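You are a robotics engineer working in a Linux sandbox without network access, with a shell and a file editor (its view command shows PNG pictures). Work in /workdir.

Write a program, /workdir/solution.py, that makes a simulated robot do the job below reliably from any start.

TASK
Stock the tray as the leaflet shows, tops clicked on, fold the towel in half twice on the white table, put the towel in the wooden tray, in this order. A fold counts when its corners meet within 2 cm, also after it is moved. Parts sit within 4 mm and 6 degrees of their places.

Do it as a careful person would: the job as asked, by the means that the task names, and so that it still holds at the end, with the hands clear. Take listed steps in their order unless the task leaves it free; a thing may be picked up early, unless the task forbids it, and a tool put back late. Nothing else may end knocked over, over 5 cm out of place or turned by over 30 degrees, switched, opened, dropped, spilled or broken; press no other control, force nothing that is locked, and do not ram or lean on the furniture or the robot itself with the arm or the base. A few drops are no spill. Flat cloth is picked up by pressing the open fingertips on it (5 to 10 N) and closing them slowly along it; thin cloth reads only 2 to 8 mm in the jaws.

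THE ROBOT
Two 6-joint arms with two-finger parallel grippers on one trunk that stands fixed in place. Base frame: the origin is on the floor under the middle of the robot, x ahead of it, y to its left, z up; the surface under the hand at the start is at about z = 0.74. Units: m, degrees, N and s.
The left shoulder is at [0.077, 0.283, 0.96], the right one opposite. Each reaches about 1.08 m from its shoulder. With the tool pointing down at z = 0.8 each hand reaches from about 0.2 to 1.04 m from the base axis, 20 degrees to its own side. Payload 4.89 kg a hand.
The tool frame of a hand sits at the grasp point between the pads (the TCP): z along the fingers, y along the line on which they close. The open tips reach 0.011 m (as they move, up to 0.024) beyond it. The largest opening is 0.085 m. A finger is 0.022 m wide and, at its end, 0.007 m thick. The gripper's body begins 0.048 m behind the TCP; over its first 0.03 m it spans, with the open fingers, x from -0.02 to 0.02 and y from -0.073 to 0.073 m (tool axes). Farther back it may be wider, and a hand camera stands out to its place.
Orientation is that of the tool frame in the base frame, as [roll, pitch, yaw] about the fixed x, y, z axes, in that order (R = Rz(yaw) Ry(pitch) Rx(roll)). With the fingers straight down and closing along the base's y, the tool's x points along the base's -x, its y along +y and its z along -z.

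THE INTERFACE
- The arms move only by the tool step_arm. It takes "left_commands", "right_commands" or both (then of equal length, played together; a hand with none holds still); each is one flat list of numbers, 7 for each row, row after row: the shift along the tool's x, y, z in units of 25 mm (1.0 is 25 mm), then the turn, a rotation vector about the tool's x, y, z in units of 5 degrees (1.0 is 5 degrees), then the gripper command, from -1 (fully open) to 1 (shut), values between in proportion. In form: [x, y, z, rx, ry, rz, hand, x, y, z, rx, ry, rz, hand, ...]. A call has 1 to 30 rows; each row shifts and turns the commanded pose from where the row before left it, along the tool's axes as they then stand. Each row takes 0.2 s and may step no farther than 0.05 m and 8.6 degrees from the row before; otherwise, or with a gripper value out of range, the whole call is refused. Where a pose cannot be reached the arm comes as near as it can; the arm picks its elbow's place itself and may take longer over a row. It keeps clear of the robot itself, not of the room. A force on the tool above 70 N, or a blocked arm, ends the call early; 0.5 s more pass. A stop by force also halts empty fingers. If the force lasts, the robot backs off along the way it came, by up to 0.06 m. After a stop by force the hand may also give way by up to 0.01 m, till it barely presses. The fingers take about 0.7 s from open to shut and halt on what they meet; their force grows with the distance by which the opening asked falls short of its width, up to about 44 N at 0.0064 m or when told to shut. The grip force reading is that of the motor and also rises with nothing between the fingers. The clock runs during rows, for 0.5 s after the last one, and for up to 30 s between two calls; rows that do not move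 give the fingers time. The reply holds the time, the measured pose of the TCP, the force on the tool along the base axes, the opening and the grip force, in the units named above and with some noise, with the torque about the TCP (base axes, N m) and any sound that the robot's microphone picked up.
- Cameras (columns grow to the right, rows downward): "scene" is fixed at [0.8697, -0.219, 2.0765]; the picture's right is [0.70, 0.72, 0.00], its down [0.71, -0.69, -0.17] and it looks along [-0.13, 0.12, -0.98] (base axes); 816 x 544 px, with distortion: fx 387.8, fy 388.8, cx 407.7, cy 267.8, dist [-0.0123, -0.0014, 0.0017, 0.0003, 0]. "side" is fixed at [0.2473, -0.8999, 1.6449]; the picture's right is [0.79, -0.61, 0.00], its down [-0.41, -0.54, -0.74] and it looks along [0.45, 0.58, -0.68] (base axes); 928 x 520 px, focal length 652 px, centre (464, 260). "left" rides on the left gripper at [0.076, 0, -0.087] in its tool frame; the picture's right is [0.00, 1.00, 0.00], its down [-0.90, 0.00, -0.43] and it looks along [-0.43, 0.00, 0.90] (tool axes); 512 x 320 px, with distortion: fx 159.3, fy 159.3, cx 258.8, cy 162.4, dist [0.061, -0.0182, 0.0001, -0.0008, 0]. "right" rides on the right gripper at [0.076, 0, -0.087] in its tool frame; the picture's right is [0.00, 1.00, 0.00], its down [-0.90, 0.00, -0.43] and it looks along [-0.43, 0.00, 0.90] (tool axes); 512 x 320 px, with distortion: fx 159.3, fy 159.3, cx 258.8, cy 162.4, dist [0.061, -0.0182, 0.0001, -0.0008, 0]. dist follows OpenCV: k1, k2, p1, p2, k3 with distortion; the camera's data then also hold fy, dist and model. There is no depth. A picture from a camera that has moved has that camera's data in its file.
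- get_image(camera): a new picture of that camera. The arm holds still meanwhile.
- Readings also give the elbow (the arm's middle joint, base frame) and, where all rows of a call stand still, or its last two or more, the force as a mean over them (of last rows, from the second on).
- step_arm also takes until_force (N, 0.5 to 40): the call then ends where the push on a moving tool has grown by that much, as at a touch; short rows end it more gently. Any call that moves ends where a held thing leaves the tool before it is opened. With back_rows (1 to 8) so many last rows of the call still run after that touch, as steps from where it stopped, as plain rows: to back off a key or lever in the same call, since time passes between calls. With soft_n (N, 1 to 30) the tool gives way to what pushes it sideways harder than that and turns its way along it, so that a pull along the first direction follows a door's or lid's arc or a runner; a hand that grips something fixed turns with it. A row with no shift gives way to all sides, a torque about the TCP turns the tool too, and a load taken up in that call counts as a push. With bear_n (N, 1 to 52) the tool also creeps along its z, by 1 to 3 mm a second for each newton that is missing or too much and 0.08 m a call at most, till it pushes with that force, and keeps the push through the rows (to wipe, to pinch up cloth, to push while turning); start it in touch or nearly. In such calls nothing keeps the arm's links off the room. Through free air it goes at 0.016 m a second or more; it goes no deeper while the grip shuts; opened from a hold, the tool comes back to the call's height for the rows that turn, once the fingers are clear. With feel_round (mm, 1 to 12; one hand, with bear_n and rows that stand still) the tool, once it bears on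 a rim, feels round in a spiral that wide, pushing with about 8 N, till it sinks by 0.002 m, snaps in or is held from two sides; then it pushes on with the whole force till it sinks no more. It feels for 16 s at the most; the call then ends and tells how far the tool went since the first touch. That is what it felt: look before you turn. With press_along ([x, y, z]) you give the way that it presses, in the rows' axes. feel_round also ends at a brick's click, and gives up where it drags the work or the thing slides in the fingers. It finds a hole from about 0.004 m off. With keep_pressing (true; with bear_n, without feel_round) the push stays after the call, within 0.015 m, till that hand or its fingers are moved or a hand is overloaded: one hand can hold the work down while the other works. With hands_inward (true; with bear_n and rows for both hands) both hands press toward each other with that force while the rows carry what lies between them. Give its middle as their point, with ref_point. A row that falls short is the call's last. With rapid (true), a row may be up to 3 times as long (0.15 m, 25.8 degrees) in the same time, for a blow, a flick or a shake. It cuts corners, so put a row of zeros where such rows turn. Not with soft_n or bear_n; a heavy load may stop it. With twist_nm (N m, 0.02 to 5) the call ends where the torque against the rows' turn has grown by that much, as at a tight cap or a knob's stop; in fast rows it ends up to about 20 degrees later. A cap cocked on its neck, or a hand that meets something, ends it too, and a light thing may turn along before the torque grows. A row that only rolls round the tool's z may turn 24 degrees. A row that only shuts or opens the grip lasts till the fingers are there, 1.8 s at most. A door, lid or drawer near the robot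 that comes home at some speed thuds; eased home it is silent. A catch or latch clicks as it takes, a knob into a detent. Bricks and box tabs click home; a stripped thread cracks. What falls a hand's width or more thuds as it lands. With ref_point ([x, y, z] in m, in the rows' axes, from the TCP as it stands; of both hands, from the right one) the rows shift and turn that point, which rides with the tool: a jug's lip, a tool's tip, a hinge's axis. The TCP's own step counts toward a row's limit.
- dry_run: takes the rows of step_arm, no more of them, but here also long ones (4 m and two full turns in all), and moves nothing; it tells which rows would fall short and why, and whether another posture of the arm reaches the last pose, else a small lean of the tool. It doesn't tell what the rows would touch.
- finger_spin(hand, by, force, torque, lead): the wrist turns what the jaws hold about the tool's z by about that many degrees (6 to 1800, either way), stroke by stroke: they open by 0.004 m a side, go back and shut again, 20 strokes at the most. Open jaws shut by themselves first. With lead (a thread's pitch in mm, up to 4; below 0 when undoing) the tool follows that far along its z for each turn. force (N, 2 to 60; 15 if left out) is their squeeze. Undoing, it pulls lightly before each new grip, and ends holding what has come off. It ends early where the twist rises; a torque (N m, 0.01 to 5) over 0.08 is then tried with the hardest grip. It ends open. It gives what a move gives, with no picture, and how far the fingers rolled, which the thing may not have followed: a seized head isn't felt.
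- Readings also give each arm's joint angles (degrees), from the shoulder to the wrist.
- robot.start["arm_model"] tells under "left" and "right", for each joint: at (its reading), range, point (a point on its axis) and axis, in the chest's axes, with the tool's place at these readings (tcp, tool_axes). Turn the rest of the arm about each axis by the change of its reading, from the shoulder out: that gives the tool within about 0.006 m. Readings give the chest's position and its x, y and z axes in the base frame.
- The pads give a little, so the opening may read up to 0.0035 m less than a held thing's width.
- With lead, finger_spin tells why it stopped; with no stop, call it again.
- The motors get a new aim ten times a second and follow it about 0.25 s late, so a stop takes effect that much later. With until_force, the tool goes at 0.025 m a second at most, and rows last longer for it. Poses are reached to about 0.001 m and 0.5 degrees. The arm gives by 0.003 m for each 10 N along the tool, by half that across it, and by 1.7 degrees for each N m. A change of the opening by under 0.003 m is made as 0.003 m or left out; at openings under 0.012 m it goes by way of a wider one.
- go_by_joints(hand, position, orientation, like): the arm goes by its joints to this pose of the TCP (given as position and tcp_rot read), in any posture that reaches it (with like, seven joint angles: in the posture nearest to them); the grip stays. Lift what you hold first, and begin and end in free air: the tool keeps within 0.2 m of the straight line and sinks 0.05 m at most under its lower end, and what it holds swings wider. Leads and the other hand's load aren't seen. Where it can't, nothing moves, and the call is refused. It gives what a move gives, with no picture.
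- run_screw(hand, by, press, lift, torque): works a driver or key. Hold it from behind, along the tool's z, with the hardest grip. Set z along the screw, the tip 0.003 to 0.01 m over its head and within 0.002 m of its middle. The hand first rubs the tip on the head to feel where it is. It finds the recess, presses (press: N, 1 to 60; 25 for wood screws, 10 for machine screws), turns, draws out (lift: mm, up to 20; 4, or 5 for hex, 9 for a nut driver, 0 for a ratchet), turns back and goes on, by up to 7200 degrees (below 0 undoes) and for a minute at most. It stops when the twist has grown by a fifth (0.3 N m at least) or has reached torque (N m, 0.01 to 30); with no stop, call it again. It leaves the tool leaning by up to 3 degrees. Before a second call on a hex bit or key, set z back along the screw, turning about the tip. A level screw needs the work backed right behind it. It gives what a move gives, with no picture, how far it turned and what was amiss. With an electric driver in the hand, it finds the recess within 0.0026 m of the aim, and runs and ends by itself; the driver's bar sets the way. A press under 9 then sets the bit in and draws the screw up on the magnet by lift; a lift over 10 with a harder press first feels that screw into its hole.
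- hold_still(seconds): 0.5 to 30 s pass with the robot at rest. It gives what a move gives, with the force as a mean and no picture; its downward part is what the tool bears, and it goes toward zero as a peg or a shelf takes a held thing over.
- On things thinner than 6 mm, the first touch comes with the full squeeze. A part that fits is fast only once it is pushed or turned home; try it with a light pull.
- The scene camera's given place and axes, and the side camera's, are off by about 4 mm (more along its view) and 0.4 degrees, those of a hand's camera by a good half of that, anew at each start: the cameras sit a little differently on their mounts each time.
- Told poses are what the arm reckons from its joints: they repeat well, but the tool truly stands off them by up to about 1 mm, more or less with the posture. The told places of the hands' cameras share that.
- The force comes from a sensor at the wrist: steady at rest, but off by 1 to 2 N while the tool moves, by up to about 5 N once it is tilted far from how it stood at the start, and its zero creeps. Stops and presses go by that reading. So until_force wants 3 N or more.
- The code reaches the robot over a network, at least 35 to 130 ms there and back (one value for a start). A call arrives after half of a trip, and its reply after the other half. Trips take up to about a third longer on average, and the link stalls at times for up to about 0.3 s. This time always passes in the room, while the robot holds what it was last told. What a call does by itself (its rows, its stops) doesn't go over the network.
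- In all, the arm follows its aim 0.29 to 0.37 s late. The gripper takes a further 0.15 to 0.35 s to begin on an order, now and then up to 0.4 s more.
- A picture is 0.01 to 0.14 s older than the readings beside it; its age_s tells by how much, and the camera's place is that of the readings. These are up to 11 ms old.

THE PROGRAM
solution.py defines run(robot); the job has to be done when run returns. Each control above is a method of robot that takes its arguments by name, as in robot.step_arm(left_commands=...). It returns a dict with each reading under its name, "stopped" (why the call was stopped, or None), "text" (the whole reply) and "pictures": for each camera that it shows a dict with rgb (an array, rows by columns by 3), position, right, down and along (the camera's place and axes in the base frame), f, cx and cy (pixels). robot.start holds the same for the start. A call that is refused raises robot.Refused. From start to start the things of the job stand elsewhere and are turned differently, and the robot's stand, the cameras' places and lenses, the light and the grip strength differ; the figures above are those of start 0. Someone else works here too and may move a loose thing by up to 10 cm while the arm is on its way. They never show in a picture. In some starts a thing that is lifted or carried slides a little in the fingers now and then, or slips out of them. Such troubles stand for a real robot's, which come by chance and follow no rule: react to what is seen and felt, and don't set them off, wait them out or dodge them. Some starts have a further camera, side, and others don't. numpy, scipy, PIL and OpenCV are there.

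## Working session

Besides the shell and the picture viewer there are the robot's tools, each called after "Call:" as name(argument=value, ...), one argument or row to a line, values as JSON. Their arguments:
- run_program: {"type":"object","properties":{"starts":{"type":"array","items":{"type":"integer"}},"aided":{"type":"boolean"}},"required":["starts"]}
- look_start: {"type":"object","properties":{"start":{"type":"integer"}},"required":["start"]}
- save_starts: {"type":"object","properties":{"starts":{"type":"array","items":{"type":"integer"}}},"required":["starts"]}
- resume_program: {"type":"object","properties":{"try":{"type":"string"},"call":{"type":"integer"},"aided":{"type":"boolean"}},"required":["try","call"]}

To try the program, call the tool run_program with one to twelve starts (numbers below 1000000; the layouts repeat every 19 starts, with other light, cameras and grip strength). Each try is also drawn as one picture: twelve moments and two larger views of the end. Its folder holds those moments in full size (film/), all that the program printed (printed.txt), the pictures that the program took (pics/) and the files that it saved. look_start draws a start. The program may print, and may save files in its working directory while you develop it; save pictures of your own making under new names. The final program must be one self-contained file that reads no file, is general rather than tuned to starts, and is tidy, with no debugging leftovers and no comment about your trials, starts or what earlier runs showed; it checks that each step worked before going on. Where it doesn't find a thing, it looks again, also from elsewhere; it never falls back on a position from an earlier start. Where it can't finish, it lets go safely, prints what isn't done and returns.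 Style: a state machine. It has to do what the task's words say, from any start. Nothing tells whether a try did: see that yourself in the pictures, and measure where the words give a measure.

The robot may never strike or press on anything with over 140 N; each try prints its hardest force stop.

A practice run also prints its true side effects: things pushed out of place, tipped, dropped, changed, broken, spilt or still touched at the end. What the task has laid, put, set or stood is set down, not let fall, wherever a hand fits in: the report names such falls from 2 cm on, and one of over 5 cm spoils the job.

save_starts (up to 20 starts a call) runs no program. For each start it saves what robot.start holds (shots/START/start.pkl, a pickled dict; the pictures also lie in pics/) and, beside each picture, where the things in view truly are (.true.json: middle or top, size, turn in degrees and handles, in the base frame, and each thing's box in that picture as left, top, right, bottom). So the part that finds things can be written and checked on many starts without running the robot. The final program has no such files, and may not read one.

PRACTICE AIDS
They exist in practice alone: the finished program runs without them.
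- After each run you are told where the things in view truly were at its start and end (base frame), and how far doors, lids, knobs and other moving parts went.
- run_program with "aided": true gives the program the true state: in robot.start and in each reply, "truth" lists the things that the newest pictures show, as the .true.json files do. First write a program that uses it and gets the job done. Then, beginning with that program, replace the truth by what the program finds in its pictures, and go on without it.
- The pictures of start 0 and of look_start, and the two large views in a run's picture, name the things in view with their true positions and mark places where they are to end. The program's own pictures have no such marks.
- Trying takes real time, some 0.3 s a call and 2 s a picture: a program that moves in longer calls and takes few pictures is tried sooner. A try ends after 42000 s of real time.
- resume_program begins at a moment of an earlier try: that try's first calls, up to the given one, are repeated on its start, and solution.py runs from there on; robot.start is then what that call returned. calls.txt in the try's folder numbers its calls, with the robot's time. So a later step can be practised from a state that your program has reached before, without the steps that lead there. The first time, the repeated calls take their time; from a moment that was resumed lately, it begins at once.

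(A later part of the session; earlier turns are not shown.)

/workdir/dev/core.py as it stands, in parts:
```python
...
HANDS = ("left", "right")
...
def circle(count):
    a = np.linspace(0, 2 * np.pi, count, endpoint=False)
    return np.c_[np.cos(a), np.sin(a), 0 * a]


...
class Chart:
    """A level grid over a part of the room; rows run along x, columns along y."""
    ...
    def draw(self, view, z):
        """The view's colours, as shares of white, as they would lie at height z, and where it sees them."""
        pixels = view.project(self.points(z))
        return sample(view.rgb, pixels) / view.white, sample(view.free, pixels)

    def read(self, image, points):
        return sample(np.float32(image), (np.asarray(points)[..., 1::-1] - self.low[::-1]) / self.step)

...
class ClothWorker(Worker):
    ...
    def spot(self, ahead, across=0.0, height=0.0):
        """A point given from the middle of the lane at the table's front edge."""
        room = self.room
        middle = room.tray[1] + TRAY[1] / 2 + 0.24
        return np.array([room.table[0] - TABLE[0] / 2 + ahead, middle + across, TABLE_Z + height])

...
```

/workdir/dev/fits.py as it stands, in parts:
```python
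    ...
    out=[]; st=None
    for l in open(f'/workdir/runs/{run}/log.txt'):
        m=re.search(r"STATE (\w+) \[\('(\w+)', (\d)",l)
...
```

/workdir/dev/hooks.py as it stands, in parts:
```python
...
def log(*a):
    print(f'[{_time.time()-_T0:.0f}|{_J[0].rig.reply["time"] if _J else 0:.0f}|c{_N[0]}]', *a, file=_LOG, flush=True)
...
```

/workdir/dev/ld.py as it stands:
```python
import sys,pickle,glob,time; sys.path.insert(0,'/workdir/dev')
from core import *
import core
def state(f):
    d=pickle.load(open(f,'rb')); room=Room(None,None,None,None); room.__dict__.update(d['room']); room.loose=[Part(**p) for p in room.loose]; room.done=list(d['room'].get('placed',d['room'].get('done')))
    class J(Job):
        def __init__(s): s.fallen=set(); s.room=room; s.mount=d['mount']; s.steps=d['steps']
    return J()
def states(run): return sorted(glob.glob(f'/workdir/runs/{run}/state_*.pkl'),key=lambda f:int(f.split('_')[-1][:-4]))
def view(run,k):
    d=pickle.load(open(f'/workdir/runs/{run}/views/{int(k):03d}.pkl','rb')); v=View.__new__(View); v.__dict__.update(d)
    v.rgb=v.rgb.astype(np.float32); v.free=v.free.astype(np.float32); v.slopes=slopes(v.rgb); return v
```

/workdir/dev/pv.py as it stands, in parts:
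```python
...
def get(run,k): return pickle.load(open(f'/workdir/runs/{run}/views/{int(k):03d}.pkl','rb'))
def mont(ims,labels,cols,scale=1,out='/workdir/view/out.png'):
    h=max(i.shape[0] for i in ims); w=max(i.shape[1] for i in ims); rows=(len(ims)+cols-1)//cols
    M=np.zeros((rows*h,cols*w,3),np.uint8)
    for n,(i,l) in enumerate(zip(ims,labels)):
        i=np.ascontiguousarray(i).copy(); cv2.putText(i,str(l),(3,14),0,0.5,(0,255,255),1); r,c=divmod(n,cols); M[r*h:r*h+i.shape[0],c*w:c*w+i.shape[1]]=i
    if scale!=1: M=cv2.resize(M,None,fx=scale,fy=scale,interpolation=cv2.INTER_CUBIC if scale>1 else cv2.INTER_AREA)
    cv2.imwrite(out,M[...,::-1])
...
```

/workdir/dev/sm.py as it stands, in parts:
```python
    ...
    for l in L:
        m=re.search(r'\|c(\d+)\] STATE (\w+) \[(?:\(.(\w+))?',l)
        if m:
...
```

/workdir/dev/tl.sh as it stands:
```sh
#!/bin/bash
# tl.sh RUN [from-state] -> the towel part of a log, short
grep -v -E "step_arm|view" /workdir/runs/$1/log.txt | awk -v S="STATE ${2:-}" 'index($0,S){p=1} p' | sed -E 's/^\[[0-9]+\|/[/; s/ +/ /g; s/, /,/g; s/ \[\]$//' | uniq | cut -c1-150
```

Call:
run_program(
  starts=[4,5,9,11,14,15,18,7,8,2,17,0],
  aided=true,
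)

```text
start 4: the program ran to its end; ended at 1329 s after 634 calls; force stops 0; side effects: none; picture: runs/017_start4/film.png
truly, at the start (base frame, m): oil cruet middle [0.602, 0.477, 0.791], turned -80.0 degrees; vinegar cruet middle [0.499, 0.46, 0.791], turned 173.0 degrees; salt shaker middle [0.582, 0.262, 0.77], turned -114.0 degrees; pepper shaker middle [0.693, 0.353, 0.77], turned -42.0 degrees; pourer middle [0.856, 0.389, 0.75], turned 81.0 degrees; pourer middle [0.545, 0.171, 0.75], turned -101.0 degrees; shaker top middle [0.889, 0.303, 0.748], turned 97.0 degrees; shaker top middle [0.685, 0.443, 0.748], turned 15.0 degrees; towel middle [0.646, 0.129, 0.764], its own corners [[0.593, 0.023, 0.741], [0.687, 0.07, 0.741], [0.771, 0.226, 0.758], [0.618, 0.157, 0.778]], 24% lying open; white table top [0.784, -0.02, 0.74], turned -90.0 degrees; wooden tray top [0.585, -0.315, 0.746], turned -90.0 degrees; pourer holder middle [0.534, 0.395, 0.75], turned -90.0 degrees; wooden tray middle [0.619, -0.315, 0.753], turned -90.0 degrees; leaflet middle [0.94, -0.281, 0.873], turned -103.0 degrees
truly, at the end (base frame, m): oil cruet middle [0.722, -0.216, 0.797], turned -68.0 degrees; vinegar cruet middle [0.722, -0.282, 0.797], turned -179.0 degrees; salt shaker middle [0.722, -0.348, 0.776], turned -114.0 degrees; pepper shaker middle [0.722, -0.414, 0.776], turned -27.0 degrees; pourer middle [0.722, -0.282, 0.862], turned -153.0 degrees; pourer middle [0.722, -0.216, 0.862], turned -171.0 degrees; shaker top middle [0.722, -0.348, 0.807], turned 114.0 degrees; shaker top middle [0.722, -0.414, 0.807], turned 30.0 degrees; towel middle [0.647, 0.087, 0.772], its own corners [[0.544, 0.136, 0.741], [0.587, 0.059, 0.741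], [0.71, 0.093, 0.803], [0.597, 0.059, 0.827]], 15% lying open; white table top [0.784, -0.02, 0.74], turned -90.0 degrees; wooden tray top [0.586, -0.315, 0.746], turned -90.0 degrees; pourer holder middle [0.534, 0.395, 0.75], turned -90.0 degrees
the towel got away on its way (None)
the towel got away on its way (None)
the towel's near edge does not lie as it should
the towel's near edge does not lie as it should
no corner of the towel could be taken
Not done: a fold of the towel, a fold of the towel, the towel in the tray

start 5: the program ran to its end; ended at 530 s after 259 calls; force stops 0; side effects: none; picture: runs/017_start5/film.png
truly, at the start (base frame, m): oil cruet middle [0.769, 0.565, 0.791], turned -82.0 degrees; vinegar cruet middle [0.589, 0.377, 0.791], turned 71.0 degrees; salt shaker middle [1.025, 0.258, 0.77], turned 67.0 degrees; pepper shaker middle [0.83, 0.358, 0.77], turned -9.0 degrees; pourer middle [0.616, 0.203, 0.75], turned -146.0 degrees; pourer middle [0.616, 0.545, 0.75], turned -176.0 degrees; shaker top middle [0.928, 0.443, 0.748], turned 96.0 degrees; shaker top middle [0.717, 0.346, 0.748], turned -67.0 degrees; towel middle [0.797, 0.125, 0.761], its own corners [[0.777, 0.0, 0.741], [0.854, 0.068, 0.741], [0.861, 0.256, 0.769], [0.767, 0.119, 0.749]], 23% lying open; white table top [0.884, 0.03, 0.74], turned -90.0 degrees; wooden tray top [0.685, -0.265, 0.746], turned -90.0 degrees; pourer holder middle [0.634, 0.445, 0.75], turned -90.0 degrees; wooden tray middle [0.719, -0.265, 0.753], turned -90.0 degrees
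truly, at the end (base frame, m): oil cruet middle [0.821, -0.167, 0.797], turned -67.0 degrees; vinegar cruet middle [0.822, -0.232, 0.797], turned 86.0 degrees; salt shaker middle [0.965, 0.263, 0.77], turned 49.0 degrees; pepper shaker middle [0.83, 0.358, 0.77], turned -9.0 degrees; pourer middle [0.821, -0.167, 0.862], turned -172.0 degrees; pourer middle [0.822, -0.232, 0.862], turned -172.0 degrees; shaker top middle [0.928, 0.443, 0.748], turned 96.0 degrees; shaker top middle [0.717, 0.346, 0.748], turned -67.0 degrees; towel middle [0.797, 0.125, 0.761], its own corners [[0.777, 0.0, 0.741], [0.854, 0.068, 0.741], [0.861, 0.256, 0.769], [0.767, 0.119, 0.749]], 23% lying open; white table top [0.884, 0.03, 0.74], turned -90.0 degrees; wooden tray top [0.685, -0.265, 0.746], turned -90.0 degrees
a hand did not get where it should (stopped in row 1 (right hand): the held thing left the tool; the commanded pose is now the measured one)
a hand did not get where it should (stopped in row 7 (left hand): the held thing left the tool; the commanded pose is now the measured one)
the salt is not in the jaws
the salt is not in the jaws
the salt is not in the jaws
Not done: the salt for well 3, the pepper for well 4, the top for well 3, the top for well 4, a fold of the towel, a fold of the towel, the towel in the tray

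start 9: the program ran to its end; ended at 1402 s after 666 calls; force stops 0; side effects: none; picture: runs/017_start9/film.png
truly, at the start (base frame, m): oil cruet middle [0.83, 0.337, 0.791], turned 92.0 degrees; vinegar cruet middle [0.681, 0.472, 0.791], turned 63.0 degrees; salt shaker middle [0.602, 0.474, 0.77], turned -18.0 degrees; pepper shaker middle [0.757, 0.24, 0.77], turned -92.0 degrees; pourer middle [0.646, 0.274, 0.75], turned -176.0 degrees; pourer middle [0.596, 0.224, 0.75], turned 155.0 degrees; shaker top middle [0.931, 0.206, 0.748], turned 152.0 degrees; shaker top middle [0.855, 0.427, 0.748], turned 78.0 degrees; towel middle [0.761, 0.097, 0.762], its own corners [[0.732, -0.023, 0.768], [0.805, 0.029, 0.741], [0.865, 0.2, 0.741], [0.629, 0.193, 0.742]], 28% lying open; white table top [0.884, -0.07, 0.74], turned -90.0 degrees; wooden tray top [0.685, -0.365, 0.746], turned -90.0 degrees; pourer holder middle [0.634, 0.345, 0.75], turned -90.0 degrees; wooden tray middle [0.719, -0.365, 0.753], turned -90.0 degrees
truly, at the end (base frame, m): oil cruet middle [0.822, -0.266, 0.797], turned 107.0 degrees; vinegar cruet middle [0.822, -0.332, 0.797], turned 80.0 degrees; salt shaker middle [0.821, -0.399, 0.776], turned -6.0 degrees; pepper shaker middle [0.822, -0.464, 0.776], turned -79.0 degrees; pourer middle [0.822, -0.332, 0.862], turned -171.0 degrees; pourer middle [0.822, -0.266, 0.862], turned -171.0 degrees; shaker top middle [0.821, -0.399, 0.807], turned 168.0 degrees; shaker top middle [0.822, -0.464, 0.807], turned 91.0 degrees; towel middle [0.673, -0.363, 0.753], its own corners [[0.623, -0.258, 0.756], [0.611, -0.258, 0.749], [0.609, -0.264, 0.749], [0.623, -0.256, 0.753]], 24% lying open; white table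 top [0.884, -0.07, 0.74], turned -90.0 degrees; wooden tray top [0.685, -0.365, 0.746], turned -90.0 degrees
the towel's near edge does not lie as it should
the towel got away on its way (None)
the towel got away on its way (None)
the towel's third corner did not come up in the jaws
the towel does not lie folded in the tray
Not done: the towel in the tray

start 11: the program ran to its end; ended at 2086 s after 1013 calls; force stops 0; side effects: class towel is still touched; picture: runs/017_start11/film.png
truly, at the start (base frame, m): oil cruet middle [0.589, -0.002, 0.791], turned 178.0 degrees; vinegar cruet middle [0.716, 0.213, 0.791], turned 112.0 degrees; salt shaker middle [0.601, 0.193, 0.77], turned -156.0 degrees; pepper shaker middle [0.978, 0.245, 0.77], turned -63.0 degrees; pourer middle [0.583, 0.411, 0.75], turned 151.0 degrees; pourer middle [0.882, 0.254, 0.75], turned 8.0 degrees; shaker top middle [0.803, 0.297, 0.748], turned -170.0 degrees; shaker top middle [0.72, 0.305, 0.748], turned -45.0 degrees; towel middle [0.731, -0.011, 0.762], its own corners [[0.664, -0.118, 0.741], [0.763, -0.12, 0.748], [0.828, 0.11, 0.77], [0.638, 0.068, 0.743]], 25% lying open; white table top [0.834, -0.12, 0.74], turned -90.0 degrees; wooden tray top [0.635, -0.415, 0.746], turned -90.0 degrees; wooden tray middle [0.669, -0.415, 0.753], turned -90.0 degrees; pourer holder middle [0.584, 0.295, 0.75], turned -90.0 degrees
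truly, at the end (base frame, m): oil cruet middle [0.774, -0.313, 0.797], turned -168.0 degrees; vinegar cruet middle [0.773, -0.379, 0.797], turned 127.0 degrees; salt shaker middle [0.773, -0.446, 0.776], turned -136.0 degrees; pepper shaker middle [0.773, -0.512, 0.776], turned -46.0 degrees; pourer middle [0.773, -0.379, 0.862], turned -170.0 degrees; pourer middle [0.774, -0.313, 0.862], turned 171.0 degrees; shaker top middle [0.773, -0.446, 0.807], turned -148.0 degrees; shaker top middle [0.773, -0.512, 0.807], turned -36.0 degrees; towel middle [0.616, -0.407, 0.753], its own corners [[0.569, -0.311, 0.791], [0.57, -0.309, 0.79], [0.574, -0.305, 0.783], [0.58, -0.309, 0.784]], 22% lying open; white table top [0.834, -0.12, 0.74], turned -90.0 degrees; wooden tray top [0.637, -0.41, 0.746], turned -91.0 degrees; wooden tray middle [0.671, -0.41, 0.753], turned -91.0 degrees; leaflet middle [0.987, -0.413, 0.873], turned -102.0 degrees
a hand did not get where it should (stopped in row 25 (left hand): the held thing left the tool; the commanded pose is now the measured one)
the towel's near edge does not lie as it should
the towel's near edge does not lie as it should
the towel's near edge does not lie as it should
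the towel's near edge does not lie as it should
ptions))
                             ~~~~~~~~~~~~~~~~~~~^^^^^^^^^^^^^^^^^^^^^^^
  File "solution.py", line 2009, in g
    if _time.time() - _T0 > _LIMIT[0]: raise TimeoutError('dev time limit')
                                       ^^^^^^^^^^^^^^^^^^^^^^^^^^^^^^^^^^^^
TimeoutError: dev time limit

start 14: the program ran to its end; ended at 846 s after 399 calls; force stops 0; side effects: none; picture: runs/017_start14/film.png
truly, at the start (base frame, m): oil cruet middle [0.578, 0.383, 0.791], turned -61.0 degrees; vinegar cruet middle [0.54, 0.062, 0.791], turned -174.0 degrees; salt shaker middle [0.746, 0.232, 0.77], turned 151.0 degrees; pepper shaker middle [0.833, 0.41, 0.77], turned -59.0 degrees; pourer middle [0.867, 0.216, 0.75], turned 96.0 degrees; pourer middle [0.57, 0.231, 0.75], turned -74.0 degrees; shaker top middle [0.913, 0.309, 0.748], turned 172.0 degrees; shaker top middle [0.758, 0.402, 0.748], turned -119.0 degrees; towel middle [0.726, -0.041, 0.76], its own corners [[0.702, -0.166, 0.741], [0.782, -0.143, 0.746], [0.804, 0.112, 0.764], [0.62, -0.024, 0.76]], 27% lying open; white table top [0.834, -0.12, 0.74], turned -90.0 degrees; wooden tray top [0.635, -0.415, 0.746], turned -90.0 degrees; pourer holder middle [0.584, 0.295, 0.75], turned -90.0 degrees
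truly, at the end (base frame, m): oil cruet middle [0.771, -0.316, 0.797], turned -46.0 degrees; vinegar cruet middle [0.772, -0.382, 0.797], turned -159.0 degrees; salt shaker middle [0.772, -0.448, 0.776], turned 167.0 degrees; pepper shaker middle [0.772, -0.514, 0.776], turned -44.0 degrees; pourer middle [0.771, -0.316, 0.862], turned 171.0 degrees; pourer middle [0.772, -0.382, 0.862], turned -172.0 degrees; shaker top middle [0.772, -0.448, 0.807], turned -169.0 degrees; shaker top middle [0.772, -0.514, 0.807], turned -104.0 degrees; towel middle [0.675, -0.074, 0.748], its own corners [[0.584, -0.052, 0.741], [0.509, -0.11, 0.744], [0.654, -0.22, 0.751], [0.687, -0.005, 0.783]], 33% lying open; white table top [0.834, -0.12, 0.74], turned -90.0 degrees; wooden tray top [0.635, -0.415, 0.746], turned -90.0 degrees
the towel got away on its way (None)
the towel's near edge does not lie as it should
the towel did not come up in the jaws
the towel did not come up in the jaws
the towel did not come up in the jaws
Not done: a fold of the towel, a fold of the towel, the towel in the tray

start 15: the program ran to its end; ended at 1964 s after 927 calls; force stops 0; side effects: class towel is still touched; picture: runs/017_start15/film.png
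truly, at the start (base frame, m): oil cruet middle [0.985, 0.318, 0.791], turned 157.0 degrees; vinegar cruet middle [0.879, 0.341, 0.791], turned 140.0 degrees; salt shaker middle [0.671, 0.272, 0.77], turned 28.0 degrees; pepper shaker middle [0.595, 0.081, 0.77], turned -128.0 degrees; pourer middle [0.578, 0.414, 0.75], turned 147.0 degrees; pourer middle [0.883, 0.204, 0.751], turned -84.0 degrees; shaker top middle [0.675, 0.444, 0.748], turned -48.0 degrees; shaker top middle [0.799, 0.376, 0.748], turned 57.0 degrees; towel middle [0.763, 0.07, 0.761], its own corners [[0.723, -0.056, 0.741], [0.802, 0.004, 0.741], [0.87, 0.182, 0.741], [0.704, 0.091, 0.777]], 27% lying open; white table top [0.884, -0.07, 0.74], turned -90.0 degrees; wooden tray top [0.685, -0.365, 0.746], turned -90.0 degrees; pourer holder middle [0.634, 0.345, 0.75], turned -90.0 degrees; wooden tray middle [0.719, -0.365, 0.753], turned -90.0 degrees
truly, at the end (base frame, m): oil cruet middle [0.822, -0.265, 0.797], turned 170.0 degrees; vinegar cruet middle [0.822, -0.331, 0.797], turned 155.0 degrees; salt shaker middle [0.822, -0.398, 0.776], turned 43.0 degrees; pepper shaker middle [0.822, -0.464, 0.776], turned -100.0 degrees; pourer middle [0.822, -0.331, 0.862], turned -101.0 degrees; pourer middle [0.822, -0.265, 0.862], turned -153.0 degrees; shaker top middle [0.822, -0.464, 0.807], turned -37.0 degrees; shaker top middle [0.822, -0.398, 0.807], turned 66.0 degrees; towel middle [0.711, 0.021, 0.742], its own corners [[0.565, 0.125, 0.741], [0.855, 0.128, 0.741], [0.859, 0.128, 0.746], [0.564, 0.125, 0.743]], 51% lying open; white table top [0.884, -0.07, 0.74], turned -90.0 degrees; wooden tray top [0.685, -0.364, 0.746], turned -90.0 degrees; pourer holder middle [0.634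, 0.345, 0.75], turned -90.0 degrees; wooden tray middle [0.719, -0.364, 0.753], turned -90.0 degrees; leaflet middle [1.04, -0.182, 0.873], turned -80.0 degrees
the pepper did not go into its place
the towel's near edge does not lie as it should
the towel's near edge does not lie as it should
no corner of the towel could be taken
the towel's third corner did not come up in the jaws
)["pictures"][camera]
                       ~~~~~~~~~~~~~~~~~~~~^^^^^^^^^^^^^^^
  File "solution.py", line 2009, in g
    if _time.time() - _T0 > _LIMIT[0]: raise TimeoutError('dev time limit')
                                       ^^^^^^^^^^^^^^^^^^^^^^^^^^^^^^^^^^^^
TimeoutError: dev time limit

start 18: the program ran to its end; ended at 2040 s after 977 calls; force stops 0; side effects: none; picture: runs/017_start18/film.png
truly, at the start (base frame, m): oil cruet middle [0.617, 0.049, 0.791], turned 135.0 degrees; vinegar cruet middle [0.907, 0.076, 0.791], turned -123.0 degrees; salt shaker middle [0.648, 0.143, 0.77], turned -16.0 degrees; pepper shaker middle [0.971, 0.366, 0.77], turned -43.0 degrees; pourer middle [0.588, 0.314, 0.75], turned 127.0 degrees; pourer middle [0.938, 0.266, 0.75], turned 130.0 degrees; shaker top middle [0.746, 0.347, 0.748], turned -46.0 degrees; shaker top middle [0.867, 0.183, 0.748], turned 162.0 degrees; towel middle [0.763, 0.02, 0.761], its own corners [[0.723, -0.106, 0.741], [0.802, -0.047, 0.741], [0.87, 0.131, 0.741], [0.704, 0.04, 0.777]], 27% lying open; white table top [0.884, -0.12, 0.74], turned -90.0 degrees; wooden tray top [0.685, -0.415, 0.746], turned -90.0 degrees; pourer holder middle [0.648, 0.298, 0.75], turned -92.0 degrees; wooden tray middle [0.719, -0.415, 0.753], turned -90.0 degrees
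truly, at the end (base frame, m): oil cruet middle [0.822, -0.316, 0.797], turned 150.0 degrees; vinegar cruet middle [0.822, -0.382, 0.797], turned -109.0 degrees; salt shaker middle [0.822, -0.447, 0.776], turned -1.0 degrees; pepper shaker middle [0.822, -0.514, 0.776], turned -32.0 degrees; pourer middle [0.822, -0.382, 0.862], turned 97.0 degrees; pourer middle [0.822, -0.316, 0.862], turned -172.0 degrees; shaker top middle [0.822, -0.514, 0.807], turned -35.0 degrees; shaker top middle [0.822, -0.447, 0.807], turned 175.0 degrees; towel middle [0.722, -0.01, 0.744], its own corners [[0.823, -0.14, 0.743], [0.81, 0.005, 0.757], [0.569, 0.023, 0.745], [0.563, -0.122, 0.741]], 44% lying open; white table top [0.884, -0.12, 0.74], turned -90.0 degrees; wooden tray top [0.685, -0.415, 0.746], turned -90.0 degrees
the pepper is not in the jaws
the towel does not slide to the table's edge
the towel is not where it should be
the hands do not hold a short edge of the towel
the towel's near edge does not lie as it should
the towel does not come to lie flat
Not done: a fold of the towel, a fold of the towel, the towel in the tray

start 7: the program ran to its end; ended at 658 s after 311 calls; force stops 0; side effects: shaker top2 is still touched; picture: runs/017_start7/film.png
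truly, at the start (base frame, m): oil cruet middle [0.682, 0.476, 0.791], turned -171.0 degrees; vinegar cruet middle [1.092, 0.124, 0.791], turned -23.0 degrees; salt shaker middle [0.679, 0.099, 0.77], turned -128.0 degrees; pepper shaker middle [0.924, 0.233, 0.77], turned -47.0 degrees; pourer middle [0.633, 0.27, 0.75], turned -118.0 degrees; pourer middle [0.767, 0.473, 0.75], turned -166.0 degrees; shaker top middle [0.748, 0.265, 0.748], turned 127.0 degrees; shaker top middle [0.915, 0.335, 0.748], turned 39.0 degrees; towel middle [0.791, 0.012, 0.762], its own corners [[0.776, -0.121, 0.741], [0.851, -0.051, 0.741], [0.875, 0.16, 0.741], [0.653, 0.069, 0.794]], 31% lying open; white table top [0.934, -0.07, 0.74], turned -90.0 degrees; wooden tray top [0.735, -0.365, 0.746], turned -90.0 degrees; pourer holder middle [0.684, 0.345, 0.75], turned -90.0 degrees; wooden tray middle [0.769, -0.365, 0.753], turned -90.0 degrees
truly, at the end (base frame, m): oil cruet middle [0.872, -0.266, 0.797], turned -155.0 degrees; vinegar cruet middle [0.871, -0.332, 0.797], turned -9.0 degrees; salt shaker middle [0.871, -0.398, 0.776], turned -114.0 degrees; pepper shaker middle [0.872, -0.464, 0.776], turned -31.0 degrees; pourer middle [0.872, -0.266, 0.862], turned -172.0 degrees; pourer middle [0.871, -0.332, 0.862], turned 171.0 degrees; shaker top middle [0.871, -0.398, 0.807], turned 141.0 degrees; shaker top middle [0.706, -0.081, 0.989], turned -126.0 degrees; towel middle [1.039, 0.074, 0.761], its own corners [[1.071, 0.095, 0.741], [1.069, 0.063, 0.741], [1.012, 0.048, 0.741], [0.982, 0.076, 0.741]], 20% lying open; white table top [0.934, -0.07, 0.74], turned -90.0 degrees; wooden tray top [0.735, -0.365, 0.746], turned -90.0 degrees; wooden tray middle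 [0.769, -0.365, 0.753], turned -90.0 degrees
a hand did not get where it should (stopped in row 11 (right hand): the held thing left the tool; the commanded pose is now the measured one)
no clear way for the right hand
no clear way for the right hand
no clear way for the right hand
no clear way for the right hand
Not done: the top for well 4, a fold of the towel, a fold of the towel, the towel in the tray
no clear way for the right hand

start 8: the program ran to its end; ended at 1157 s after 573 calls; force stops 0; side effects: none; picture: runs/017_start8/film.png
truly, at the start (base frame, m): oil cruet middle [0.45, 0.249, 0.791], turned 31.0 degrees; vinegar cruet middle [0.613, 0.311, 0.791], turned -50.0 degrees; salt shaker middle [0.883, 0.236, 0.77], turned -88.0 degrees; pepper shaker middle [0.693, 0.323, 0.77], turned 93.0 degrees; pourer middle [0.456, 0.448, 0.75], turned 47.0 degrees; pourer middle [0.512, 0.279, 0.75], turned -173.0 degrees; shaker top middle [0.484, 0.517, 0.748], turned 43.0 degrees; shaker top middle [0.771, 0.418, 0.748], turned -160.0 degrees; towel middle [0.607, 0.068, 0.764], its own corners [[0.552, -0.048, 0.745], [0.65, -0.006, 0.741], [0.713, 0.191, 0.741], [0.573, 0.106, 0.773]], 25% lying open; white table top [0.734, -0.02, 0.74], turned -90.0 degrees; wooden tray top [0.535, -0.315, 0.746], turned -90.0 degrees; pourer holder middle [0.484, 0.395, 0.75], turned -90.0 degrees; wooden tray middle [0.569, -0.315, 0.753], turned -90.0 degrees; leaflet middle [0.911, -0.157, 0.873], turned -85.0 degrees
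truly, at the end (base frame, m): oil cruet middle [0.672, -0.216, 0.797], turned 46.0 degrees; vinegar cruet middle [0.671, -0.283, 0.797], turned -34.0 degrees; salt shaker middle [0.672, -0.348, 0.776], turned -72.0 degrees; pepper shaker middle [0.671, -0.413, 0.776], turned 110.0 degrees; pourer middle [0.671, -0.283, 0.862], turned 175.0 degrees; pourer middle [0.672, -0.216, 0.862], turned -170.0 degrees; shaker top middle [0.671, -0.413, 0.807], turned 62.0 degrees; shaker top middle [0.672, -0.348, 0.807], turned -143.0 degrees; towel middle [0.59, 0.07, 0.77], its own corners [[0.603, 0.128, 0.741], [0.533, 0.088, 0.741], [0.59, 0.074, 0.804], [0.54, 0.036, 0.774]], 12% lying open; white table top [0.734, -0.02, 0.74], turned -90.0 degrees; wooden tray top [0.535, -0.315, 0.746], turned -90.0 degrees; wooden tray middle [0.569, -0.315, 0.753], turned -90.0 degrees; pourer holder middle [0.484, 0.395, 0.75], turned -90.0 degrees
the fingers met something on the way to the salt
the towel's near edge does not lie as it should
the towel got away on its way (None)
the towel got away on its way (None)
row 1 steps farther than a row can; nothing moved
the end of the hanging towel is out of reach
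Not done: a fold of the towel, a fold of the towel, the towel in the tray
no clear way for the right hand

start 2: the program ran to its end; ended at 1765 s after 832 calls; force stops 0; side effects: none; picture: runs/017_start2/film.png
truly, at the start (base frame, m): oil cruet middle [0.555, 0.452, 0.791], turned -127.0 degrees; vinegar cruet middle [0.92, 0.374, 0.791], turned -145.0 degrees; salt shaker middle [0.588, 0.199, 0.77], turned 171.0 degrees; pepper shaker middle [0.856, 0.11, 0.77], turned -84.0 degrees; pourer middle [0.682, 0.295, 0.75], turned 122.0 degrees; pourer middle [0.499, 0.134, 0.75], turned 146.0 degrees; shaker top middle [0.757, 0.39, 0.748], turned -17.0 degrees; shaker top middle [0.907, 0.178, 0.748], turned -113.0 degrees; towel middle [0.685, 0.065, 0.76], its own corners [[0.65, -0.068, 0.741], [0.744, -0.038, 0.744], [0.811, 0.178, 0.756], [0.558, 0.149, 0.741]], 33% lying open; white table top [0.834, -0.07, 0.74], turned -90.0 degrees; wooden tray top [0.635, -0.365, 0.746], turned -90.0 degrees; pourer holder middle [0.584, 0.345, 0.75], turned -90.0 degrees; wooden tray middle [0.669, -0.365, 0.753], turned -90.0 degrees; leaflet middle [0.996, -0.181, 0.873], turned -102.0 degrees
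truly, at the end (base frame, m): oil cruet middle [0.772, -0.266, 0.797], turned -108.0 degrees; vinegar cruet middle [0.772, -0.332, 0.797], turned -129.0 degrees; salt shaker middle [0.773, -0.398, 0.776], turned 137.0 degrees; pepper shaker middle [0.772, -0.464, 0.776], turned -69.0 degrees; pourer middle [0.772, -0.332, 0.862], turned -172.0 degrees; pourer middle [0.772, -0.266, 0.862], turned -172.0 degrees; shaker top middle [0.772, -0.464, 0.807], turned 3.0 degrees; shaker top middle [0.773, -0.398, 0.807], turned -95.0 degrees; towel middle [0.713, 0.021, 0.749], its own corners [[0.618, 0.046, 0.741], [0.544, -0.041, 0.751], [0.717, -0.093, 0.756], [0.749, 0.147, 0.793]], 35% lying open; white table top [0.834, -0.07, 0.74], turned -90.0 degrees; wooden tray top [0.635, -0.365, 0.746], turned -90.0 degrees
the towel does not slide to the table's edge
the towel's third corner did not come up in the jaws
the towel does not lie folded in the tray
the towel's near edge does not lie as it should
the towel's near edge does not lie as it should
Not done: a fold of the towel, a fold of the towel, the towel in the tray

start 17: the program ran to its end; ended at 1667 s after 761 calls; force stops 0; side effects: none; picture: runs/017_start17/film.png
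truly, at the start (base frame, m): oil cruet middle [0.445, 0.514, 0.791], turned 60.0 degrees; vinegar cruet middle [0.825, 0.256, 0.791], turned -82.0 degrees; salt shaker middle [0.443, 0.268, 0.77], turned 106.0 degrees; pepper shaker middle [0.589, 0.487, 0.77], turned 96.0 degrees; pourer middle [0.575, 0.362, 0.75], turned 119.0 degrees; pourer middle [0.433, 0.357, 0.75], turned 52.0 degrees; shaker top middle [0.819, 0.374, 0.748], turned 71.0 degrees; shaker top middle [0.749, 0.221, 0.748], turned -5.0 degrees; towel middle [0.613, 0.035, 0.763], its own corners [[0.578, -0.082, 0.741], [0.653, -0.017, 0.741], [0.698, 0.154, 0.767], [0.58, 0.059, 0.777]], 22% lying open; white table top [0.734, -0.02, 0.74], turned -90.0 degrees; wooden tray top [0.535, -0.315, 0.746], turned -90.0 degrees; pourer holder middle [0.484, 0.395, 0.75], turned -90.0 degrees; wooden tray middle [0.569, -0.315, 0.753], turned -90.0 degrees; leaflet middle [0.922, -0.211, 0.873], turned -99.0 degrees
truly, at the end (base frame, m): oil cruet middle [0.671, -0.216, 0.797], turned 72.0 degrees; vinegar cruet middle [0.671, -0.282, 0.797], turned -66.0 degrees; salt shaker middle [0.672, -0.348, 0.776], turned 118.0 degrees; pepper shaker middle [0.672, -0.413, 0.776], turned 112.0 degrees; pourer middle [0.671, -0.216, 0.862], turned 172.0 degrees; pourer middle [0.671, -0.282, 0.862], turned 172.0 degrees; shaker top middle [0.672, -0.413, 0.807], turned 89.0 degrees; shaker top middle [0.672, -0.348, 0.807], turned 12.0 degrees; towel middle [0.608, 0.072, 0.749], its own corners [[0.643, 0.21, 0.756], [0.64, -0.034, 0.765], [0.425, 0.047, 0.742], [0.554, 0.185, 0.741]], 37% lying open; white table top [0.734, -0.02, 0.74], turned -90.0 degrees; wooden tray top [0.535, -0.315, 0.746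], turned -90.0 degrees; pourer holder middle [0.484, 0.395, 0.75], turned -90.0 degrees
the towel's near edge does not lie as it should
the hands do not hold a short edge of the towel
no corner of the towel could be taken
the towel's near edge does not lie as it should
the towel's near edge does not lie as it should
Not done: a fold of the towel, a fold of the towel, the towel in the tray

start 0: the program ran to its end; ended at 1180 s after 587 calls; force stops 0; side effects: none; picture: runs/017_start0/film.png
truly, at the start (base frame, m): oil cruet middle [0.553, 0.446, 0.791], turned 141.0 degrees; vinegar cruet middle [0.773, 0.436, 0.791], turned -87.0 degrees; salt shaker middle [0.511, 0.214, 0.77], turned -170.0 degrees; pepper shaker middle [0.479, 0.445, 0.77], turned 21.0 degrees; pourer middle [0.645, 0.357, 0.75], turned 96.0 degrees; pourer middle [0.764, 0.329, 0.75], turned 135.0 degrees; shaker top middle [0.839, 0.214, 0.748], turned 27.0 degrees; shaker top middle [0.73, 0.23, 0.748], turned 170.0 degrees; towel middle [0.537, 0.044, 0.761], its own corners [[0.499, -0.074, 0.744], [0.581, -0.073, 0.741], [0.578, 0.137, 0.741], [0.432, 0.096, 0.742]], 25% lying open; white table top [0.734, -0.07, 0.74], turned -90.0 degrees; wooden tray top [0.535, -0.365, 0.746], turned -90.0 degrees; pourer holder middle [0.484, 0.345, 0.75], turned -90.0 degrees; wooden tray middle [0.569, -0.365, 0.753], turned -90.0 degrees; leaflet middle [0.891, -0.38, 0.873], turned -83.0 degrees
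truly, at the end (base frame, m): oil cruet middle [0.672, -0.266, 0.797], turned 156.0 degrees; vinegar cruet middle [0.671, -0.333, 0.797], turned -77.0 degrees; salt shaker middle [0.672, -0.399, 0.776], turned -170.0 degrees; pepper shaker middle [0.672, -0.465, 0.776], turned 36.0 degrees; pourer middle [0.671, -0.333, 0.862], turned -151.0 degrees; pourer middle [0.672, -0.266, 0.862], turned -172.0 degrees; shaker top middle [0.672, -0.399, 0.807], turned 41.0 degrees; shaker top middle [0.672, -0.465, 0.807], turned -175.0 degrees; towel middle [0.589, -0.018, 0.748], its own corners [[0.494, -0.003, 0.741], [0.419, -0.053, 0.743], [0.589, -0.164, 0.759], [0.623, 0.072, 0.808]], 34% lying open; white table top [0.734, -0.07, 0.74], turned -90.0 degrees; wooden tray top [0.535, -0.365, 0.746], turned -90.0 degrees; pourer holder middle [0.484, 0.345, 0.75], turned -90.0 degrees
the towel does not come to lie flat
the towel's near edge does not lie as it should
the towel did not come up in the jaws
the towel did not come up in the jaws
the towel did not come up in the jaws
Not done: a fold of the towel, a fold of the towel, the towel in the tray
```

```bash
cd /workdir; cat > dev/flow.py <<'E'
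"""flow.py RUN -> towel state sequence, short"""
import sys,re,glob
AB=dict(gather='G',hang='h',take_tip='t',swap='s',lay_diagonal='D',take_flap='F',spread='S',leave_flat='L',take_edge='E',lay_out='O',fold_over='FOLD',check_fold='ck',turn_round='TURN',stow='STOW',check_tray='ct',finish='FIN',regroup='|')
for f in sorted(glob.glob(f'/workdir/runs/{sys.argv[1]}_start*/log.txt')):
    out=''; on=False
    for l in open(f):
        m=re.search(r'\|c(\d+)\] STATE (\w+)',l)
        if m:
            on|=m.group(2) in AB and '[]' in l
            if on and m.group(2) in AB:
                a=AB[m.group(2)]; out+=a if a in 'hts|' else f' {a}{m.group(1) if a!="ck" else ""} '
        m=re.search(r'TROUBLE in (\w+) (.*)',l)
        if m and on: out+='!'+{'got':'away','near':'edge','corner of':'nocorner','third':'third','tray':'tray','come up':'pinch','slide':'slide','not where':'where','short edge':'short','lie flat':'flat','reach':'reach','meet':'meet','':'?'}[next(k for k in('got','near','corner of','third','tray','come up','slide','not where','short edge','lie flat','reach','meet','') if k in m.group(2))]+' '
    print(f.split('/')[3][4:],re.sub(' +',' ',out))
E
python dev/flow.py 017
```

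```text
start0  G251 htsht D289 F295 S305 L313 E317 E342 E367 E385 E403 E421 E439 !flat !flat | G443 htshtshtshtsht D525 F531 S541 L549 E553 !edge !edge | G557 !pinch | G566 !pinch | G575 !pinch 
start11  G285 httsht D336 F342 S352 L360 E364 !edge !edge | G368 htsht D405 F411 S421 L429 E433 !edge !edge | G437 htshtsht D489 F495 S505 L513 E517 O540 FOLD547 ck TURN559 E564 O580 FOLD587 ck E599 !edge !edge | G603 htsht D640 F646 S656 L664 E668 O691 FOLD698 ck TURN710 E715 O731 FOLD738 !edge !edge |htshtshtshtshtshtsht D848 F854 S864 L872 E876 O906 L914 E918 O934 FOLD941 ck TURN953 E958 O974 FOLD981 ck E993 STOW1009 
start14  G251 htshtsht D303 F309 S319 !away !away !away |ht D336 F342 S352 L360 E364 !edge !edge | G368 !pinch | G377 !pinch | G387 !pinch 
start15  G303 htshtshtshtsht D385 F391 S401 L409 E413 !edge !edge | G417 htshtshtsht D485 F491 S501 L509 E513 O536 FOLD543 ck TURN555 E560 O576 FOLD583 !edge !edge |htshtshtshtshtshtshtshtshtsht!nocorner !nocorner |htshtshtttsht D814 F820 !third !third |ht D848 F854 S869 L877 E881 O904 FOLD911 ck TURN923 
start17  G261 htsht D298 F304 S314 L322 E326 !edge !edge | G330 htshtshtshtshtsht D427 F433 S443 !short !short |htshtshtshtshtshtshtshtshtsht!nocorner !nocorner |htshtshtshtsht D659 F665 S675 L683 E687 !edge !edge | G691 htsht D728 F734 S744 L752 E756 !edge !edge 
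start18  G289 htshtshtsht D357 F363 S373 L381 E385 O408 L416 E420 E445 !slide !slide | G477 htsht D514 F520 !where !where |htshtsht D567 F573 S584 !short !short |htshtshtshtsht D662 F668 S678 L686 E690 !edge !edge | G694 htshtshtsht D761 F767 S777 L785 E789 O805 L813 E817 O840 L848 E852 O875 L883 E887 O903 L911 E915 O931 L939 E943 O959 L967 E971 !flat !flat 
start2  G252 htshtshtsht D319 F325 S335 L343 E347 O377 L385 E389 O405 FOLD412 L418 E422 !slide !slide | G454 htsht D491 F497 !third !third |ht D525 F531 S541 L549 E553 O569 FOLD576 ck TURN588 E593 O609 FOLD616 ck E628 STOW651 ct657 !tray | G662 htsht D699 F705 S715 L723 E727 !edge !edge | G731 htshtshtsht D799 F805 S815 L823 E827 !edge !edge 
start4  G244 htshtsht D297 F303 S313 !away !away !away |ht D330 F336 S346 !away !away !away |htsht D378 F384 S394 L402 E406 !edge !edge | G410 htsht D447 F453 S463 L471 E475 !edge !edge | G479 htshtshtshtshtshtshtshtshtsht!nocorner !nocorner 
start5 
start7 
start8  G267 htsht D305 F311 S321 L329 E333 !edge !edge | G337 htsht D374 F380 S390 !away !away |ht D405 F411 S421 !away !away |htshtshtshtshtsht D511 F517 S527 L535 E539 |ht!reach !reach 
start9  G290 htsht D328 F334 S344 L352 E356 !edge !edge | G360 htsht D397 F403 S413 L421 !away !away |ht D436 sht D455 F461 S471 L479 !away !away |ht D494 F500 !third !third |ht D528 F534 S544 L552 E556 O579 FOLD586 ck TURN598 E603 O619 FOLD626 ck E638 STOW654 ct660 !tray 
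```

```bash
cd /workdir && cat dev/top.py dev/pv.py; dev/tl.sh 017_start4 stocked | head -75
```

```text
"""top.py cols run:k+k,k ... -> rectified top views (x up, y left) round the towel"""
import sys; sys.path.insert(0,'/workdir/dev')
from ld import *
import pv,os
def top(run,ks,z=0.743,step=0.001,size=(.42,.6)):
    vs=[view(run,k) for k in ks.split('+')]; t=[t for v in vs for t in (v.truth or []) if t['name']=='towel']
    c=np.array(t[0]['own_corners']); m=(c.min(0)+c.max(0))[:2]/2; size=np.maximum(np.ptp(c,axis=0)[:2]+.1,.3)
    ch=Chart(m-size/2,m+size/2,step); tot=0;W=1e-9
    for v in vs:
        col,seen=ch.draw(v,z); w=(seen+1e-4)*(col.sum(2)>0)*np.exp(-(np.linalg.norm(ch.xy-v.position[:2],axis=-1)/.07)**2/4); tot=tot+col*w[...,None]; W=W+w[...,None]
    im=np.ascontiguousarray(np.uint8(np.clip(tot/W*200,0,255))[::-1,::-1])
    for i,p in enumerate(c):
        q=((p[:2]-ch.low)/step); q=(int(im.shape[1]-1-q[1]),int(im.shape[0]-1-q[0])); cv2.circle(im,q,3,(0,160,0),1); cv2.putText(im,str(i),(q[0]+4,q[1]+(i-1)*6),0,.4,(0,160,0),1)
    return im
if __name__=='__main__':
    ims=[];ls=[]
    for a in sys.argv[2:]:
        run,ks=a.split(':')
        for k in ks.split(','): ims.append(top(run,k,step=float(os.environ.get('STEP',.001)))); ls.append(f'{run} {k}')
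    pv.mont(ims,ls,int(sys.argv[1]))
"""pv.py run:viewnumber ... -> view/out.png montage of stored views"""
import sys,pickle,cv2,numpy as np
def get(run,k): return pickle.load(open(f'/workdir/runs/{run}/views/{int(k):03d}.pkl','rb'))
def mont(ims,labels,cols,scale=1,out='/workdir/view/out.png'):
    h=max(i.shape[0] for i in ims); w=max(i.shape[1] for i in ims); rows=(len(ims)+cols-1)//cols
    M=np.zeros((rows*h,cols*w,3),np.uint8)
    for n,(i,l) in enumerate(zip(ims,labels)):
        i=np.ascontiguousarray(i).copy(); cv2.putText(i,str(l),(3,14),0,0.5,(0,255,255),1); r,c=divmod(n,cols); M[r*h:r*h+i.shape[0],c*w:c*w+i.shape[1]]=i
    if scale!=1: M=cv2.resize(M,None,fx=scale,fy=scale,interpolation=cv2.INTER_CUBIC if scale>1 else cv2.INTER_AREA)
    cv2.imwrite(out,M[...,::-1])
if __name__=='__main__':
    cols=int(sys.argv[1]); ims=[];ls=[]
    for a in sys.argv[2:]:
        run,ks=a.split(':')
        for k in ks.split(','):
            v=get(run,k); im=v['rgb']; ims.append(im[:230] if v['camera'] in('left','right') else cv2.resize(im,(512,int(512*im.shape[0]/im.shape[1])))); ls.append(f'{run[4:]} {k} {v["camera"]}')
    mont(ims,ls,cols)
[502|c244] STATE stocked
[502|c244] STATE gather
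[525|c253] pinch left True [642,162] 7.7
[525|c253] STATE hang
[533|c256] TRUE [[351,38,585],[370,-4,558],[376,71,637],[316,110,740]] L:c3[82,54,25]
[533|c256] STATE take_tip
[539|c263] lowest_end ([791,85,1325],240,'c0 err [6,-23,0]') [54,53,75]
[556|c267] TRUE [[380,33,596],[358,10,562],[379,70,637],[316,106,738]] L:c3[84,50,27] R:c0[8,0,8]
[556|c267] STATE swap
[563|c269] STATE hang
[566|c271] TRUE [[321,75,776],[280,58,754],[339,38,457],[323,54,417]] R:c0[8,0,7]
[566|c271] STATE take_tip
[572|c278] lowest_end ([755,142,1159],366,'c3 err [4,11,4]') [61,74,79]
[590|c282] TRUE [[321,75,776],[280,58,754],[321,45,456],[320,73,416]] L:c3[22,0,-22] R:c0[8,0,7]
[590|c282] STATE swap
[595|c284] STATE hang
[599|c286] TRUE [[245,89,476],[390,39,363],[333,46,570],[288,63,819]] L:c3[23,0,-23]
[599|c286] STATE take_tip
[605|c293] lowest_end ([835,105,1126],443,'c1 err [9,-2,23]') [66,45,45]
[617|c297] TRUE [[242,57,474],[405,33,367],[337,42,570],[288,63,819]] L:c3[23,0,-23] R:c1[37,-5,-24]
[617|c297] STATE lay_diagonal
[627|c300] stretch 499
[637|c303] TRUE [[184,-74,7],[268,-203,114],[113,147,1],[270,310,108]] L:c3[23,-1,-22] R:c1[33,-4,-30]
[637|c303] STATE take_flap
[643|c309] corner 168.0 [544,210,742] (0.015,0.039) flaw 0 c2 err [2,0,1]
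[652|c312] pinch right True [578,203,742] 1.3
[652|c313] TRUE [[184,-77,1],[286,-122,7],[133,138,1],[275,312,49]] L:c3[23,-1,-22] R:c2[0,12,-1]
[652|c313] STATE spread
[661|c316] TROUBLE in stretch the towel got away on its way (None)
[661|c316] TROUBLE in spread the towel got away on its way (None)
[661|c316] STATE regroup
[662|c317] STATE hang
[666|c319] TRUE [[388,121,469],[251,31,364],[341,27,583],[296,59,814]] L:c3[23,0,-12]
[666|c319] STATE take_tip
[672|c326] lowest_end ([737,120,1126],443,'c1 err [-18,16,27]') [35,50,47]
[681|c330] TRUE [[351,132,465],[325,51,360],[326,43,583],[296,59,814]] L:c3[23,0,-12] R:c1[45,-6,0]
[681|c330] STATE lay_diagonal
[692|c333] stretch 477
[701|c336] TRUE [[202,-85,3],[265,-198,81],[278,191,3],[271,297,97]] L:c3[22,0,-11] R:c1[44,-11,0]
[701|c336] STATE take_flap
[708|c342] corner 192.0 [624,-11,742] (0.0075,0.0305) flaw 0 c0 err [2,2,1]
[722|c345] pinch left True [658,-3,742] 1.6
[722|c346] TRUE [[212,-76,1],[262,-194,23],[279,193,1],[328,282,1]] L:c0[-1,-13,-1] R:c1[46,-2,0]
[722|c346] STATE spread
[730|c349] TROUBLE in stretch the towel got away on its way (None)
[730|c349] TROUBLE in spread the towel got away on its way (None)
[730|c349] STATE regroup
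[732|c350] STATE hang
[736|c352] TRUE [[300,62,617],[312,54,746],[297,65,423],[370,116,360]] R:c1[40,-14,-6]
[736|c352] STATE take_tip
[742|c359] lowest_end ([811,192,1114],410,'c3 err [-3,2,12]') [58,58,15]
[754|c363] TRUE [[298,47,619],[311,54,746],[304,74,422],[383,122,362]] L:c3[31,2,-15] R:c1[41,-14,-6]
[754|c363] STATE swap
[759|c365] STATE hang
[763|c367] TRUE [[286,141,494],[289,-19,389],[287,77,608],[291,63,808]] L:c3[31,2,-15]
[763|c367] STATE take_tip
[769|c374] lowest_end ([696,67,1141],428,'c1 err [-21,21,12]') [28,27,91]
[790|c378] TRUE [[316,129,495],[274,2,391],[308,87,603],[290,63,808]] L:c3[31,1,-16] R:c1[28,-5,-10]
[790|c378] STATE lay_diagonal
[800|c381] stretch 493
[810|c384] TRUE [[195,-60,1],[271,-191,97],[119,165,1],[266,312,101]] L:c3[30,2,-16] R:c1[29,-4,-11]
[810|c384] STATE take_flap
[816|c390] corner 168.0 [552,231,742] (0.015,0.039) flaw 0 c2 err [3,0,1]
[826|c393] pinch right True [586,224,742] 1.3
[826|c394] TRUE [[200,-60,1],[319,-144,12],[140,159,1],[272,315,41]] L:c3[31,1,-16] R:c2[0,13,-1]
[826|c394] STATE spread
[835|c397] stretch 232
[853|c402] TRUE [[118,14,1],[47,-52,7],[183,-103,144],[177,141,171]] L:c3[28,1,-12] R:c2[0,12,22]
[853|c402] STATE leave_flat
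[859|c406] TRUE [[122,17,1],[51,-49,7],[290,-130,26],[253,119,53]]
[859|c406] STATE take_edge
[862|c409] corner 135 [536,154,741] (0.0075,0.0305) flaw 28 c0 err [-20,69,0]
[862|c409] corner 225 [508,46,741] (0.015,0.0075) flaw 14 c1 err [23,27,-6]
[862|c409] TROUBLE in take_edge the towel's near edge does not lie as it should
[862|c409] STATE regroup
```

```bash
cd /workdir && cat > dev/at.py <<'E'
"""at.py cols mode run:call,call -> views just after these calls. mode: top (first two hand views, rectified), scene (last fixed view before, rectified), raw"""
import sys,re; sys.path.insert(0,'/workdir/dev')
from ld import *
import pv,os
def views_of(run): return [(int(m.group(1)),int(m.group(2)),m.group(3)) for m in re.finditer(r'\|c(\d+)\]\s+view (\d+) (\w+)',open(f'/workdir/runs/{run}/log.txt').read())]
def lane(run,ks,step=float(os.environ.get('STEP',.00125)),box=eval(os.environ.get('BOX','(-.04,.36,-.2,.2)'))):
    J=state(states(run)[-1]); o=J.spot(0); vs=[view(run,k) for k in ks]
    ch=Chart(o[:2]+[box[0],box[2]],o[:2]+[box[1],box[3]],step); tot=0;W=1e-9
    for v in vs:
        col,seen=ch.draw(v,.743); w=(seen+1e-4)*(col.sum(2)>0)*np.exp(-(np.linalg.norm(ch.xy-v.position[:2],axis=-1)/.07)**2/4) if len(vs)>1 else np.ones_like(seen); tot=tot+col*w[...,None]; W=W+w[...,None]
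    im=np.ascontiguousarray(np.uint8(np.clip(tot/W*200,0,255))[::-1,::-1])
    t=[t for v in vs for t in (v.truth or []) if t['name']=='towel' and 'own_corners' in t]
    for i,p in enumerate(np.array(t[0]['own_corners']) if t else []):
        q=((p[:2]-ch.low)/step); q=(int(im.shape[1]-1-q[1]),int(im.shape[0]-1-q[0])); cv2.circle(im,q,3,(0,160,0),1); cv2.putText(im,str(i),(q[0]+4,q[1]+(i-1)*6),0,.4,(0,160,0),1)
    return im
if __name__=='__main__':
    ims=[];ls=[];mode=sys.argv[2]
    for a in sys.argv[3:]:
        run,cs=a.split(':'); V=views_of(run)
        for c in map(int,cs.split(',')):
            hand=[k for cc,k,cam in V if cc>c and cam in HANDS][:2]; fixed=[k for cc,k,cam in V if cc<=c and cam not in HANDS][-1:]
            if mode=='raw':
                for k in hand: ims.append(view(run,k).rgb.astype(np.uint8)); ls.append(f'{run[4:]} c{c} v{k}')
            else: ims.append(lane(run,hand if mode=='top' else fixed)); ls.append(f'{run[4:]} c{c}')
    pv.mont(ims,ls,int(sys.argv[1]))
E
python dev/at.py 6 top 017_start0:317,553 017_start11:364,433,517,668,876 017_start14:364 017_start15:413,513,881 017_start17:326,687,756 017_start18:385,690,789 017_start2:347,553,727,827 017_start4:406,475 017_start8:333
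```

```text
(no output)
```

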